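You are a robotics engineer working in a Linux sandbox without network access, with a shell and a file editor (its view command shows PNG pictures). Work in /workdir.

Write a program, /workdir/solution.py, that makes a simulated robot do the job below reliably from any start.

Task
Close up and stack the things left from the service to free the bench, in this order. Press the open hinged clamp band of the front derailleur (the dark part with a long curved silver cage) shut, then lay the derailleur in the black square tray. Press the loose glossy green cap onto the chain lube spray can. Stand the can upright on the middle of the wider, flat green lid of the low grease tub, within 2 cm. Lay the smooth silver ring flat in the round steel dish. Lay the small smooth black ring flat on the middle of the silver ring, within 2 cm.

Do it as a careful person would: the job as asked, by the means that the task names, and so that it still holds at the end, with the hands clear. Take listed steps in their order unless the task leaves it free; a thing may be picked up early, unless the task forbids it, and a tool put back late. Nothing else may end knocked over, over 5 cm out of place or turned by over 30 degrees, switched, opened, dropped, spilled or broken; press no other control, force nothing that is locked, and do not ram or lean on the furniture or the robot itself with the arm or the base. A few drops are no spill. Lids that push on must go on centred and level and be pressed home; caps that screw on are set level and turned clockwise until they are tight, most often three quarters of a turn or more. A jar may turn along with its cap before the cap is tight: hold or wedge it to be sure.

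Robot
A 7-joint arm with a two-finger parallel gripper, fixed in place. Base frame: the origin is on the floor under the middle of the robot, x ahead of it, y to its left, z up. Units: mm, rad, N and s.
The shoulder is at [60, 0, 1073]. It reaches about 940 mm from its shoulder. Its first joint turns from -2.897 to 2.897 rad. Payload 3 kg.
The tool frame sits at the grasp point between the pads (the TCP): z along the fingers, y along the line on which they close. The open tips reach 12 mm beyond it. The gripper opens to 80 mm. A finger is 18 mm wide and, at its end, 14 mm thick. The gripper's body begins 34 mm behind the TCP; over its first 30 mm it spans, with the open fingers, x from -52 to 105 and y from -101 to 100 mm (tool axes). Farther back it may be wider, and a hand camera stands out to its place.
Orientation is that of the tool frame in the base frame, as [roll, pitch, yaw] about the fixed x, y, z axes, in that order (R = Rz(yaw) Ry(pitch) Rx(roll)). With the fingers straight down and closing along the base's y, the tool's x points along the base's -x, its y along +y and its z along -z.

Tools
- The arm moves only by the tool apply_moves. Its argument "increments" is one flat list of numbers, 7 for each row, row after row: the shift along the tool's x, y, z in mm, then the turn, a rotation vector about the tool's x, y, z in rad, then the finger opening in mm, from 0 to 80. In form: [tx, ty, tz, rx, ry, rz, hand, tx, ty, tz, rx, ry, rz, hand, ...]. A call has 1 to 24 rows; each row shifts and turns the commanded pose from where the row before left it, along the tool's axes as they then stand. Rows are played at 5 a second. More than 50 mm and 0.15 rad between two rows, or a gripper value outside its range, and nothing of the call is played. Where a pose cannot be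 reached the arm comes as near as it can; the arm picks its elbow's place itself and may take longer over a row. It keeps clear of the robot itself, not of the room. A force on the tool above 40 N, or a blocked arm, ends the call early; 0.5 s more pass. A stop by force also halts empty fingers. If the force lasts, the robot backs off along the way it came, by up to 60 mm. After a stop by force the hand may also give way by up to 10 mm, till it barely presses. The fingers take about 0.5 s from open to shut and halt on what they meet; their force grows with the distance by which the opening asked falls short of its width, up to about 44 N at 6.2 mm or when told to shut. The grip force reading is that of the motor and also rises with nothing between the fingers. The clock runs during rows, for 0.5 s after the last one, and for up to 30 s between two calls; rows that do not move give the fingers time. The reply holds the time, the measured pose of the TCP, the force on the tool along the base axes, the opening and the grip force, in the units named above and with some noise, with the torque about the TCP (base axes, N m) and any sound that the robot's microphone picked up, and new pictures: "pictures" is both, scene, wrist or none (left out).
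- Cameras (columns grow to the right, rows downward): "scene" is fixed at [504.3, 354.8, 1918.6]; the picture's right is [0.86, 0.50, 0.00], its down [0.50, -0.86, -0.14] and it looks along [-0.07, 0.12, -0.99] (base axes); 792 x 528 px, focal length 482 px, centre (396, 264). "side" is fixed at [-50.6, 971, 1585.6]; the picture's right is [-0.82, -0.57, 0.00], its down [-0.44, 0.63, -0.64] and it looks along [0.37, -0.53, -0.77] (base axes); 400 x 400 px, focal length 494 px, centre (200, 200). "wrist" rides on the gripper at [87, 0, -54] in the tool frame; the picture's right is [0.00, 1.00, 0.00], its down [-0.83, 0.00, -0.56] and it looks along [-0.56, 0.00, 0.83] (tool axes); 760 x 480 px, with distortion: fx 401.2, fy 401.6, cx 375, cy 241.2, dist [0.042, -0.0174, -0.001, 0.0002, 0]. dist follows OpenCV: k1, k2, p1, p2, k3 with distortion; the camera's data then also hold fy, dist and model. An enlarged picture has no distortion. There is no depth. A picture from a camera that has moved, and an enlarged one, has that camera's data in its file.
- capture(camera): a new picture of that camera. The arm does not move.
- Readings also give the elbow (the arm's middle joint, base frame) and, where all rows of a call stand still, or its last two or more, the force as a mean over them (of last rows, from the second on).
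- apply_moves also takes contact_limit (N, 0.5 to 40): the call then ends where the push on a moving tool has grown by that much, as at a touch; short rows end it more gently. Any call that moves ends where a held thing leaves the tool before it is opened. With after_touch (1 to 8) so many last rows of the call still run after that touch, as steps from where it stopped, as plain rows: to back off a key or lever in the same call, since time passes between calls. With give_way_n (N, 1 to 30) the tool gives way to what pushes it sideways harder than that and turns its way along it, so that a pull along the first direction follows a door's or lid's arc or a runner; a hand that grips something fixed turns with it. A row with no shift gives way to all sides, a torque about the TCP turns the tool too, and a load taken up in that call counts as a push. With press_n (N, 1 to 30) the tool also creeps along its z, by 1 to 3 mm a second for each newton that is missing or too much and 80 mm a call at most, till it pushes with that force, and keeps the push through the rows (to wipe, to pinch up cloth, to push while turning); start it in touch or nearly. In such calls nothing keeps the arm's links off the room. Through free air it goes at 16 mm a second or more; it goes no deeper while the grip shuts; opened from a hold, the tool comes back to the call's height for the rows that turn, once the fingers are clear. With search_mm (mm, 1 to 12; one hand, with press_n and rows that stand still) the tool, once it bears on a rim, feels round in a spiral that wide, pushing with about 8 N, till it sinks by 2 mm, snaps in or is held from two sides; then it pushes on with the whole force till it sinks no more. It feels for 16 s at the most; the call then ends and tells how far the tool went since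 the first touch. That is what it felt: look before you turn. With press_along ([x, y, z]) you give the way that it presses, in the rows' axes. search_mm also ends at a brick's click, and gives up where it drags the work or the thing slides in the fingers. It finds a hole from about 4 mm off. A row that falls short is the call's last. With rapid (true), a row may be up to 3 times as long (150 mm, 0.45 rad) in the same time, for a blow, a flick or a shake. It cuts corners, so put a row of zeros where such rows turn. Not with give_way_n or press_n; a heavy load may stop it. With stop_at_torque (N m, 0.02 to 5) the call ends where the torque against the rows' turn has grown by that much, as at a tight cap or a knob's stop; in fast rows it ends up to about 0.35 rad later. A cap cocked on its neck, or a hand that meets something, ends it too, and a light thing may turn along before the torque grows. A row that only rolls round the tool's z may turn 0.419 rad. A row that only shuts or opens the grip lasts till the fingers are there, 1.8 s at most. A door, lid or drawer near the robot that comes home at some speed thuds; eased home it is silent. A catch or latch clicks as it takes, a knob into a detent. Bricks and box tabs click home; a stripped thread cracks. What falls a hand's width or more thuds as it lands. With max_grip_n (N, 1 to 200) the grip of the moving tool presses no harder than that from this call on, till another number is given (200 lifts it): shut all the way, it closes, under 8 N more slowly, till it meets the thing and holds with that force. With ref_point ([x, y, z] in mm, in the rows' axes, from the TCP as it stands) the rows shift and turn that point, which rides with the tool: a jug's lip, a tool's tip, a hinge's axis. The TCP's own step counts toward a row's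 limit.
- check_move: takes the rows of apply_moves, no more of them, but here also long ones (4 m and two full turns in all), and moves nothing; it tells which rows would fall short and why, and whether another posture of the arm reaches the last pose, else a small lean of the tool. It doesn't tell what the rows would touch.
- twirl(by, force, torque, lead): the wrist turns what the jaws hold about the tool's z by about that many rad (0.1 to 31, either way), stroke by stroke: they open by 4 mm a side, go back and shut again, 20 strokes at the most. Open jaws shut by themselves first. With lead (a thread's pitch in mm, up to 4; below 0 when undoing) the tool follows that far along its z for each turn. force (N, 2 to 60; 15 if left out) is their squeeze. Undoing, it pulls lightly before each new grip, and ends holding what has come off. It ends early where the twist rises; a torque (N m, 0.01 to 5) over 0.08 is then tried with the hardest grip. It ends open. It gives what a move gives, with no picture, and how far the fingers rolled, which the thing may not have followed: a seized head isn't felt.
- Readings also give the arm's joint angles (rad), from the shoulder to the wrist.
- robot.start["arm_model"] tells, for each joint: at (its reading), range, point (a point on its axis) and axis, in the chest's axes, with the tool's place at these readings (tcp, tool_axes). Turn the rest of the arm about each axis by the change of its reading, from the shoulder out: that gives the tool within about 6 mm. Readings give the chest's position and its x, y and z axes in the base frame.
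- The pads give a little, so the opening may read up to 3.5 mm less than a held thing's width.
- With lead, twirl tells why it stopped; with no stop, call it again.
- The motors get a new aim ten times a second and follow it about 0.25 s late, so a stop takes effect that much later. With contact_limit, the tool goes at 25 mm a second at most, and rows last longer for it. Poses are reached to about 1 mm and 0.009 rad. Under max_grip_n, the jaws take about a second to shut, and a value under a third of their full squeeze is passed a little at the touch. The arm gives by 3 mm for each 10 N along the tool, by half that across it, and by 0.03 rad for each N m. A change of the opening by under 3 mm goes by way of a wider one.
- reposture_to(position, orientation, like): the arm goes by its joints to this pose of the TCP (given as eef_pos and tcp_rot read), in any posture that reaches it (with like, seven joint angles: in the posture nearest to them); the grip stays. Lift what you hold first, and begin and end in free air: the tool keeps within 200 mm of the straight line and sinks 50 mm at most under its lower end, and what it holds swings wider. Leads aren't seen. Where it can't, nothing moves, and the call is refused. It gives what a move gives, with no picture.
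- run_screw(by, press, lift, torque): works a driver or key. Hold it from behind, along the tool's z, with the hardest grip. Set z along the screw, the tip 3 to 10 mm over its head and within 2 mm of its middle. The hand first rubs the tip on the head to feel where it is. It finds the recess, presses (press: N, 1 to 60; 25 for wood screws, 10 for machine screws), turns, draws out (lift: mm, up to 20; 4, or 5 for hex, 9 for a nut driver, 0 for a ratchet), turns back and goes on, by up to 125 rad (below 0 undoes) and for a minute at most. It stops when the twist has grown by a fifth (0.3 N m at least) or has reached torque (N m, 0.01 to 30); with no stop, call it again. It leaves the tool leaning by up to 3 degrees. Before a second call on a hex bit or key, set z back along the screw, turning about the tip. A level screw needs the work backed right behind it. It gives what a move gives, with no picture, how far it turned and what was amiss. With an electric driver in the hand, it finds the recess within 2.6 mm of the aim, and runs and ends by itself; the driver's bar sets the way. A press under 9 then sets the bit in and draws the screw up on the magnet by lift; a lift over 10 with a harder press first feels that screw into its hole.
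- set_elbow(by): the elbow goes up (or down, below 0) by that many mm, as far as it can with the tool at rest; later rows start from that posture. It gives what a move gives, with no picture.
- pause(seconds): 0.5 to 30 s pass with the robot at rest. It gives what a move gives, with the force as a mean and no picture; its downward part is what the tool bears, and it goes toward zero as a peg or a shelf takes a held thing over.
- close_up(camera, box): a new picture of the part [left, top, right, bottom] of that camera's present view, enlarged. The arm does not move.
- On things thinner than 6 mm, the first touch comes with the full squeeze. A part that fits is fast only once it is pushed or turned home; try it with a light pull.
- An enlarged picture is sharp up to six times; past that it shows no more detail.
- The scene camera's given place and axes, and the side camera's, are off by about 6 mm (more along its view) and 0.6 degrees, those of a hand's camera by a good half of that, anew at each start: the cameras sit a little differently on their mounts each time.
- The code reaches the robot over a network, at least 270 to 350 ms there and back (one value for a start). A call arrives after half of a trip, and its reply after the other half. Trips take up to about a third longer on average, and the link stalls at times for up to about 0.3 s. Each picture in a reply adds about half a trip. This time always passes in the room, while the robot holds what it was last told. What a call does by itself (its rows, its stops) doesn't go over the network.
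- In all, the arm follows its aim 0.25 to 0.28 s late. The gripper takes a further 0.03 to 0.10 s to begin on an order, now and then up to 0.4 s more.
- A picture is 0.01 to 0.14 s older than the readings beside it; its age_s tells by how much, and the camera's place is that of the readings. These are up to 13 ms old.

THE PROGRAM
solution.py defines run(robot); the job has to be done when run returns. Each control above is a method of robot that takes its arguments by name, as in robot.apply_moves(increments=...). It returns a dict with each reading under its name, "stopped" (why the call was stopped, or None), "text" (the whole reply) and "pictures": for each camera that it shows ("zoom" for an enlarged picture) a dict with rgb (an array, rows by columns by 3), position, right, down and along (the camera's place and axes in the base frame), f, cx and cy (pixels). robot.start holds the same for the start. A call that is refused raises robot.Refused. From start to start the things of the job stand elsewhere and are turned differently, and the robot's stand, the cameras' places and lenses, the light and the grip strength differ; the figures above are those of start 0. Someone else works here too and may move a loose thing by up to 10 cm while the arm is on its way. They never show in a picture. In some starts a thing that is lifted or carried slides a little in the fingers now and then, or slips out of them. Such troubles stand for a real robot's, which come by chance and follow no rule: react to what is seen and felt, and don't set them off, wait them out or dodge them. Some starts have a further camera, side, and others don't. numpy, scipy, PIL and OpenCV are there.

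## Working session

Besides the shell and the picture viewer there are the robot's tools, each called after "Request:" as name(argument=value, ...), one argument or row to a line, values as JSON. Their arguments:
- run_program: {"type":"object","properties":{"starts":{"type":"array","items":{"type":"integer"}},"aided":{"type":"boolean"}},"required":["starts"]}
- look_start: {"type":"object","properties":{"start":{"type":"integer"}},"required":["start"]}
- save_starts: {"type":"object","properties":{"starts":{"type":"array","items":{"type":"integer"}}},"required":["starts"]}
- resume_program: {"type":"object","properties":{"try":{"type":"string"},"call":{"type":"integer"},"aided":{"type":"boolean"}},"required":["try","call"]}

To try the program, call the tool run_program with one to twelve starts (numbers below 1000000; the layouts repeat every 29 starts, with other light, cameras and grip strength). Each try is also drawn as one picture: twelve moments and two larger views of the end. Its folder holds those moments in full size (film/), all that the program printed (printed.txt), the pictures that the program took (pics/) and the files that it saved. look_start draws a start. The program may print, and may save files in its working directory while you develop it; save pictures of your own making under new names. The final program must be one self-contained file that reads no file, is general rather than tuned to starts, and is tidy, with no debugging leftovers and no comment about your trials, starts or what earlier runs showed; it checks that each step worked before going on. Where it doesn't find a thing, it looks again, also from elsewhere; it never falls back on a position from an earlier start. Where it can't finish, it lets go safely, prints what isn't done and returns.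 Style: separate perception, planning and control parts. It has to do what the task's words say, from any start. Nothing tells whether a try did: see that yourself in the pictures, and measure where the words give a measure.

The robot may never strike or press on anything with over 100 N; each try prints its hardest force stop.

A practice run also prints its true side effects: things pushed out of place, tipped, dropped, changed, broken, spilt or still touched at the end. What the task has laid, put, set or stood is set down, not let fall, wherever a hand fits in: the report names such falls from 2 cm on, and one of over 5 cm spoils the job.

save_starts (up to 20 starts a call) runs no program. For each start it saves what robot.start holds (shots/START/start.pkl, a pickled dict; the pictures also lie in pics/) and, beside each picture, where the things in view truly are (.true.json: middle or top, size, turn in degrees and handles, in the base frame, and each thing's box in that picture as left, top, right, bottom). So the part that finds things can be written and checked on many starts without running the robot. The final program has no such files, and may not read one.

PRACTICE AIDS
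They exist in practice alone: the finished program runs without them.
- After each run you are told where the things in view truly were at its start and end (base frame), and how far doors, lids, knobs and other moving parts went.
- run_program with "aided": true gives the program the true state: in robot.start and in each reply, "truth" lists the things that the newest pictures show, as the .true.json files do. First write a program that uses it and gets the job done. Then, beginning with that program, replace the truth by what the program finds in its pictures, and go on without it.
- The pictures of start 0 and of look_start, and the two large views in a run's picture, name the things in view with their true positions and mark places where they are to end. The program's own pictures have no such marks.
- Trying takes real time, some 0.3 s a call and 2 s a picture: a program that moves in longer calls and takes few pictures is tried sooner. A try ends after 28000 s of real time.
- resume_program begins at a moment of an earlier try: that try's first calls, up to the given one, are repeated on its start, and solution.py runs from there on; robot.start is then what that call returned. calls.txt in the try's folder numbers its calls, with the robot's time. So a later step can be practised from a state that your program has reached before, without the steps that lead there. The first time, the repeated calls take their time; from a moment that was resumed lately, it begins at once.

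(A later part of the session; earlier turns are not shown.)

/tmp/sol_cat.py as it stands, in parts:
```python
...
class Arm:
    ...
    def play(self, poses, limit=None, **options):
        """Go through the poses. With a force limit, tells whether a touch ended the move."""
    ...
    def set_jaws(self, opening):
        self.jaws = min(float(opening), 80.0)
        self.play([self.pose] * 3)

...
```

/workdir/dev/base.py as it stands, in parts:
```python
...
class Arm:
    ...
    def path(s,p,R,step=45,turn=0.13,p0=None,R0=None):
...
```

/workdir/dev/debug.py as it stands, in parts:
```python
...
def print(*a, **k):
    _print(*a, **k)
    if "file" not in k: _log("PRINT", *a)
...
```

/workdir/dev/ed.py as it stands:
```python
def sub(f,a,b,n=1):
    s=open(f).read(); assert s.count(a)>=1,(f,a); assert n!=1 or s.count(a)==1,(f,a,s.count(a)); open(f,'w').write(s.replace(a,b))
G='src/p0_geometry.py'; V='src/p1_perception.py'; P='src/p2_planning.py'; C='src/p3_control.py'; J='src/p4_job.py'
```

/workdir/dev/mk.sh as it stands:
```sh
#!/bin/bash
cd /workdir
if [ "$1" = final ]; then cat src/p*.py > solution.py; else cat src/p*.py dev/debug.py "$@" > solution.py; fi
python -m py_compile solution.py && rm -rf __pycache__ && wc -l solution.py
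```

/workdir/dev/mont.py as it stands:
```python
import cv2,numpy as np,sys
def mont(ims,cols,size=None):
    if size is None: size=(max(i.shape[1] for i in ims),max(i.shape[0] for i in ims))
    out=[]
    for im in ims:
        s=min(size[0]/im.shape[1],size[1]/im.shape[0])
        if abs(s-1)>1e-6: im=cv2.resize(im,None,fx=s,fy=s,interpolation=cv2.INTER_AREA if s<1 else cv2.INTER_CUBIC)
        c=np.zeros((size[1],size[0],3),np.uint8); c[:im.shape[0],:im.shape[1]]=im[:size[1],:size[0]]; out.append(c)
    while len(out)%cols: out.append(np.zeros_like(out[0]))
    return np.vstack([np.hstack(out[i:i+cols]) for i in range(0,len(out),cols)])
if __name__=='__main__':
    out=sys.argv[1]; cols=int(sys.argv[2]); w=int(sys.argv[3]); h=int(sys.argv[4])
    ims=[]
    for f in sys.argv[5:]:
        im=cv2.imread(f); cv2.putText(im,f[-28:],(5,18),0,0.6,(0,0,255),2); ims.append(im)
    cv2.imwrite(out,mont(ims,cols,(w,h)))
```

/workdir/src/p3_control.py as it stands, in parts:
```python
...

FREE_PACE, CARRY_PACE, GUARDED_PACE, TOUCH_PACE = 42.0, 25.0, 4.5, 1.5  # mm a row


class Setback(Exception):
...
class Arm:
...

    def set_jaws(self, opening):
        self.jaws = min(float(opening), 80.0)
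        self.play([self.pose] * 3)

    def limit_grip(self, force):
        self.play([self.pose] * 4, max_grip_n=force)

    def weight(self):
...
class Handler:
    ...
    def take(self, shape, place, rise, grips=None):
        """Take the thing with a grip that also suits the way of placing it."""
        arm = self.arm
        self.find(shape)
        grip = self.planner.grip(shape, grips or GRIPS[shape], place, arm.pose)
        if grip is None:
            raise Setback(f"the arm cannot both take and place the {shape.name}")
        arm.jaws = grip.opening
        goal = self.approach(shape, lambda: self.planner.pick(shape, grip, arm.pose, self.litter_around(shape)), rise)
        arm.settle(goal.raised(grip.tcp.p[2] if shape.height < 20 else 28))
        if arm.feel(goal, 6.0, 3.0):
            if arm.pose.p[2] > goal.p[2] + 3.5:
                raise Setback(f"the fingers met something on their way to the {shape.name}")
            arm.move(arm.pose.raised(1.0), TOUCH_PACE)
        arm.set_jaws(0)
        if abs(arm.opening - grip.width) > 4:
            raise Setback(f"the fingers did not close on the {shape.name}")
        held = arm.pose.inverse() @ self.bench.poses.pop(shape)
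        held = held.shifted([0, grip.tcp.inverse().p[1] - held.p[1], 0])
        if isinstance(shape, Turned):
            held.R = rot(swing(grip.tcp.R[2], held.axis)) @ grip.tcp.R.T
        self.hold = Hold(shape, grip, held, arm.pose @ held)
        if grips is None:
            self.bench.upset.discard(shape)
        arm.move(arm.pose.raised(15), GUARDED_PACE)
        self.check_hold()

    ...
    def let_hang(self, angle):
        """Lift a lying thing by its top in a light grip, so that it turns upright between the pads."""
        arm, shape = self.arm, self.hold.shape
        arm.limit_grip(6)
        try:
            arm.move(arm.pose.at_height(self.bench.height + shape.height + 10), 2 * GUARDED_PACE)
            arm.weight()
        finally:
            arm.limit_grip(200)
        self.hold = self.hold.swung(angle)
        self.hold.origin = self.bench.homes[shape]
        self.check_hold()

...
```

```bash
cd /workdir && python - <<'E'
import sys; sys.path.insert(0,'dev')
from ed import *
sub(C,'''    def set_jaws(self, opening):
        self.jaws = min(float(opening), 80.0)
        self.play([self.pose] * 3)

    def limit_grip(self, force):
        self.play([self.pose] * 4, max_grip_n=force)
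''','''    def set_jaws(self, opening, force=FULL_GRIP):
        self.jaws = min(float(opening), 80.0)
        self.play([self.pose] * 3, max_grip_n=force)
''')
sub(C,'''1.5  # mm a row
''','''1.5  # mm a row
LIGHT_GRIP, FULL_GRIP = 6.0, 200.0
''')
sub(C,'''        arm.set_jaws(0)
        if abs''','''        arm.set_jaws(0, LIGHT_GRIP)
        arm.set_jaws(0, FULL_GRIP)
        if abs''')
sub(C,"arm.limit_grip(6)","arm.set_jaws(0, LIGHT_GRIP)")
sub(C,"arm.limit_grip(200)","arm.set_jaws(0, FULL_GRIP)")
E
grep -n "limit_grip" src/*.py dev/*.py; tail -32 runs/034_start104/calls.txt | tr '\n' ';'; python - <<'E'
import sys; sys.path.insert(0,'/workdir/dev')
from mont import *
import glob
fs=sorted(glob.glob('/workdir/runs/034_start104/pics/*wrist.png'))
print([f[-13:-10] for f in fs])
cv2.imwrite('/workdir/view/m1.png',mont([cv2.imread(f) for f in fs[-8:-2]],2))
E
```

```text
180 423.6 s apply_moves;181 423.9 s capture;182 428.4 s apply_moves;183 431.9 s apply_moves;184 432.2 s capture;185 435.5 s apply_moves;186 437.3 s apply_moves;187 439.0 s apply_moves;188 441.0 s apply_moves;189 443.2 s apply_moves;190 446.8 s apply_moves;191 447.8 s apply_moves;192 448.1 s capture;193 451.4 s apply_moves;194 452.4 s apply_moves;195 455.2 s apply_moves;196 457.8 s apply_moves;197 459.4 s apply_moves;198 461.4 s apply_moves;199 462.8 s apply_moves;200 463.1 s capture;201 467.1 s apply_moves;202 472.7 s apply_moves;203 474.3 s apply_moves;204 475.4 s apply_moves;205 475.6 s capture;206 486.8 s apply_moves;207 488.8 s apply_moves;208 490.4 s reposture_to;209 491.4 s apply_moves;210 491.7 s capture;211 496.4 s pause;['000', '008', '012', '018', '022', '026', '035', '040', '044', '048', '053', '057', '061', '074', '078', '080', '084', '094', '107', '113', '116', '120', '129', '150', '154',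 '157', '162', '172', '184', '188', '192', '201', '210', '217', '220', '229', '237', '243', '248']
```

View /workdir/view/m1.png

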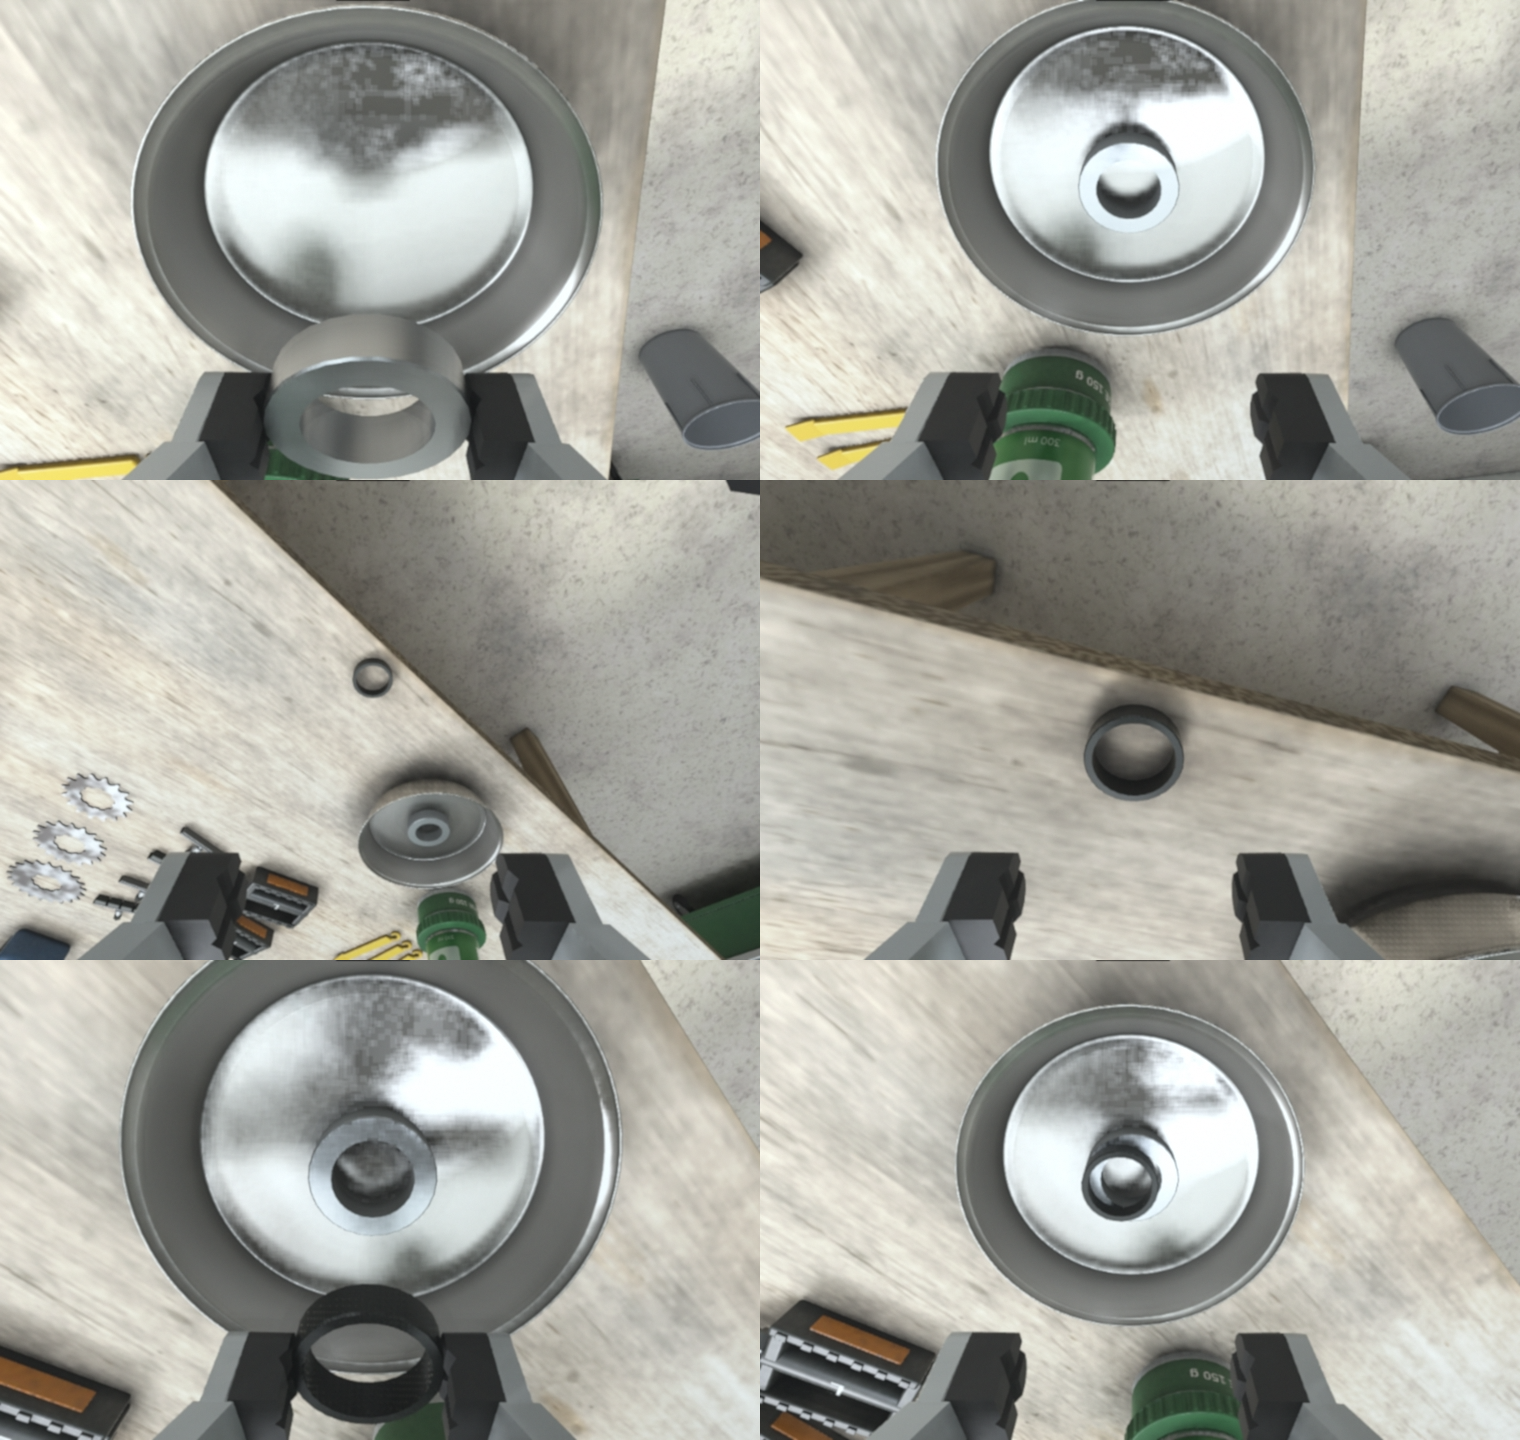

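```bash
cd /workdir && cat > solution.py <<'E'
import numpy as np
from scipy.spatial.transform import Rotation
def run(robot):
    rng=np.random.default_rng(1); r=robot.start; out=open("probe.txt","w")
    def ring(r):
        R=Rotation.from_euler("xyz",r["tcp_rot"]).as_matrix()
        t=[t for t in r["truth"] if t["name"]=="headset spacer"]
        return ((np.array(t[0]["centre"])-r["eef_pos"])@R).round(1) if t else None
    def jaws(h,f,**k): return robot.apply_moves(increments=[0,0,0,0,0,0,h]*3,max_grip_n=f,**k)
    for i in range(36):
        mode=("fast","ease","ease+slow")[i%3]
        if mode!="fast": jaws(0,6)
        t=r["time_s"]; r=jaws(49.7,6 if mode=="ease+slow" else 200,pictures="wrist")
        print(i,mode,ring(r),r["opening"],r["force"],r["stopped"],file=out,flush=True)
        jaws(0,6); jaws(0,200)
        robot.apply_moves(increments=[0,0,-3,0,0,0,0]*2)
        r=robot.apply_moves(increments=[0,0,1.5,0,0,0,0]*10,contact_limit=4.0)
E
```

```text
(no output)
```

Request:
resume_program(
  try="runs/034_start104",
  call=196,
  aided=true,
)

```text
start 104: the program ran to its end; ended at 818 s after 204 calls; force stops 0; side effects: headset spacer is still touched; picture: runs/038_start104/film.png
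truly, at the start (base frame, mm): derailleur clamp band middle [645.0, -97.0, 798.0], turned to 100.0 degrees (shut 0.0, open 100.0); front derailleur middle [619.0, -61.0, 778.0], turned 75.0 degrees; gear tray top [758.0, -247.0, 763.0], turned -171.0 degrees; chain lube can middle [507.0, 692.0, 841.0], turned 7.0 degrees; grease tub lid middle [645.0, 410.0, 802.0], turned -90.0 degrees; headset cup middle [466.0, 20.0, 766.0], turned -166.0 degrees; parts dish top [550.0, 260.0, 774.0], turned -95.0 degrees; headset spacer middle [467.0, 94.0, 765.0], turned -174.0 degrees; lid middle [510.0, 390.0, 783.0], turned -90.0 degrees
truly, at the end (base frame, mm): derailleur clamp band middle [748.0, -286.0, 790.0], turned to 0.1 degrees (shut 0.0, open 100.0); front derailleur middle [762.0, -262.0, 782.0], turned 59.0 degrees; gear tray top [759.0, -247.0, 763.0], turned -171.0 degrees; chain lube can middle [647.0, 412.0, 890.0], turned -22.0 degrees; grease tub lid middle [645.0, 410.0, 802.0], turned -90.0 degrees; headset cup middle [550.0, 260.0, 780.0], turned -136.0 degrees; parts dish top [550.0, 260.0, 774.0], turned -95.0 degrees; headset spacer middle [549.0, 260.0, 791.0], turned -150.0 degrees; steel parts dish middle [550.0, 260.0, 781.0], turned -95.0 degrees; grease tub middle [645.0, 410.0, 782.0], turned -90.0 degrees; left pedal middle [780.0, 230.0, 772.0], turned -78.0 degrees; lid middle [647.0, 412.0, 962.0], turned -30.0 degrees; left pedal spindle middle [792.0, 175.0, 772.0], turned to -0.0 degrees (shut 0.0, open 360.0); worn brake pad middle [776.0, 107.0, 765.0], turned -100.0 degrees; tyre lever middle [798.0, 412.0, 764.0], turned -6.0 degrees; tyre lever middle [804.0, 449.0, 764.0], turned 1.0 degrees
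truly, parts that move: derailleur clamp band turns from 0 (shut) to 100 (open) degrees: 100 at the start, -0 to 100 on the way, 0.1 at the end; derailleur cable arm turns from 0 (shut) to 25 (open) degrees: -0 at the start, -0 to -0 on the way, -0 at the end; derailleur cage slides from 0 (shut) to 12 (open) mm: -0 at the start, -0 to -0 on the way, -0 at the end; left pedal spindle turns from 0 (shut) to 360 (open) degrees: -0 at the start, -0 to -0 on the way, -0 at the end; kickstand foot slides from 0 (shut) to 40 (open) mm: 0 at the start, 0 to 0 on the way, 0 at the end; bell lever turns from 0 (shut) to 20 (open) degrees: -0 at the start, -0 to -0 on the way, -0 at the end; lamp key slides from 0 (shut) to 2 (open) mm: -0 at the start, -0 to -0 on the way, -0 at the end; kickstand lock collar turns from 0 (shut) to 180 (open) degrees: -0 at the start, -0 to -0 on the way, -0 at the end
```

```bash
cd /workdir && d=$(ls -d runs/038*); sort -k2,2 -s $d/probe.txt | cut -c1-120
```

```text
1 ease [-0.9  0.2 11.4] 50.2 [0.3, 0.3, 0.2] None
4 ease [-0.3  0.3 11.7] 49.6 [0.0, 0.5, 0.6] None
7 ease [-0.8  0.3 11.7] 49.8 [-0.6, -0.6, -0.7] None
10 ease [-1.   2.1 11.6] 49.6 [0.3, 0.4, 0.7] None
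13 ease [-0.9  4.4 11.6] 49.5 [-0.6, -0.2, 0.8] None
16 ease [-0.7  0.3 11. ] 49.7 [-0.4, -0.4, -0.3] None
19 ease [-1.   0.6 10.9] 49.5 [-0.7, -0.3, -0.4] None
22 ease [-0.1 -0.3 11.2] 49.6 [-0.1, 0.0, 0.7] None
25 ease [-0.9  0.6 11.1] 49.7 [-1.0, 0.8, -0.3] None
28 ease [-0.8  0.2 11.2] 49.4 [-0.5, 0.7, 0.5] None
31 ease [-0.8 -0.1 10.9] 49.5 [0.6, 0.1, 0.4] None
34 ease [-0.7 -0.3 10.7] 50.0 [-0.5, 0.7, 0.9] None
2 ease+slow [-0.5  5.4 11.5] 50.0 [-0.5, 0.4, -0.2] None
5 ease+slow [-0.9  0.2 11.6] 49.6 [0.2, 0.4, -0.8] None
8 ease+slow [-0.9  0.3 11.6] 50.2 [1.0, -0.4, 0.2] None
11 ease+slow [-0.9  0.7 11.6] 49.6 [0.1, -0.1, -0.4] None
14 ease+slow [-1.1  6.  11.8] 49.5 [0.1, -0.5, 0.5] None
17 ease+slow [-0.6  0.5 11.2] 49.9 [0.6, -0.3, -1.0] None
20 ease+slow [-0.7  0.1 11.2] 49.4 [0.4, -0.1, -0.2] None
23 ease+slow [-0.7  0.2 11.2] 49.3 [-0.4, 0.1, -0.5] None
26 ease+slow [-0.1 -0.3 11.1] 49.8 [-0.1, -0.5, -0.7] None
29 ease+slow [-0.6  0.1 11. ] 49.7 [0.1, -0.4, -0.1] None
32 ease+slow [-0.6  0.4 10.8] 49.6 [-0.3, -0.1, -0.4] None
35 ease+slow [-1.  -0.7 10.6] 49.7 [0.2, 0.5, 0.3] None
0 fast [-0.9 -0.1 11.1] 49.4 [-0.1, 0.0, 0.5] None
3 fast [-0.6  0.4 11.7] 50.1 [0.2, 0.2, 0.1] None
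6 fast [-0.5  0.3 11.7] 50.4 [0.5, -0.4, 0.0] None
9 fast [-0.6  0.1 11.5] 50.2 [0.0, -1.2, 0.4] None
12 fast [-1.1 -0.2 11.6] 49.8 [0.3, -0.2, 0.3] None
15 fast [-0.7  0.5 11.3] 50.0 [-0.5, -0.2, 0.3] None
18 fast [-0.3 -0.2 11.2] 49.9 [0.0, 0.1, 0.2] None
21 fast [-0.6 -0.4 11.2] 49.8 [0.9, -1.4, 0.1] None
24 fast [-0.2 -0.2 10.9] 50.1 [-0.3, 0.4, 1.3] None
27 fast [-0.8  0.5 10.9] 49.9 [-1.2, 0.0, 0.0] None
30 fast [-0.5  0.1 11. ] 50.1 [0.5, 0.0, -0.1] None
33 fast [-0.8  0.2 10.9] 50.2 [0.1, -0.2, -0.4] None
```

```bash
cd /workdir && dev/mk.sh final
```

```text
1841 solution.py
```

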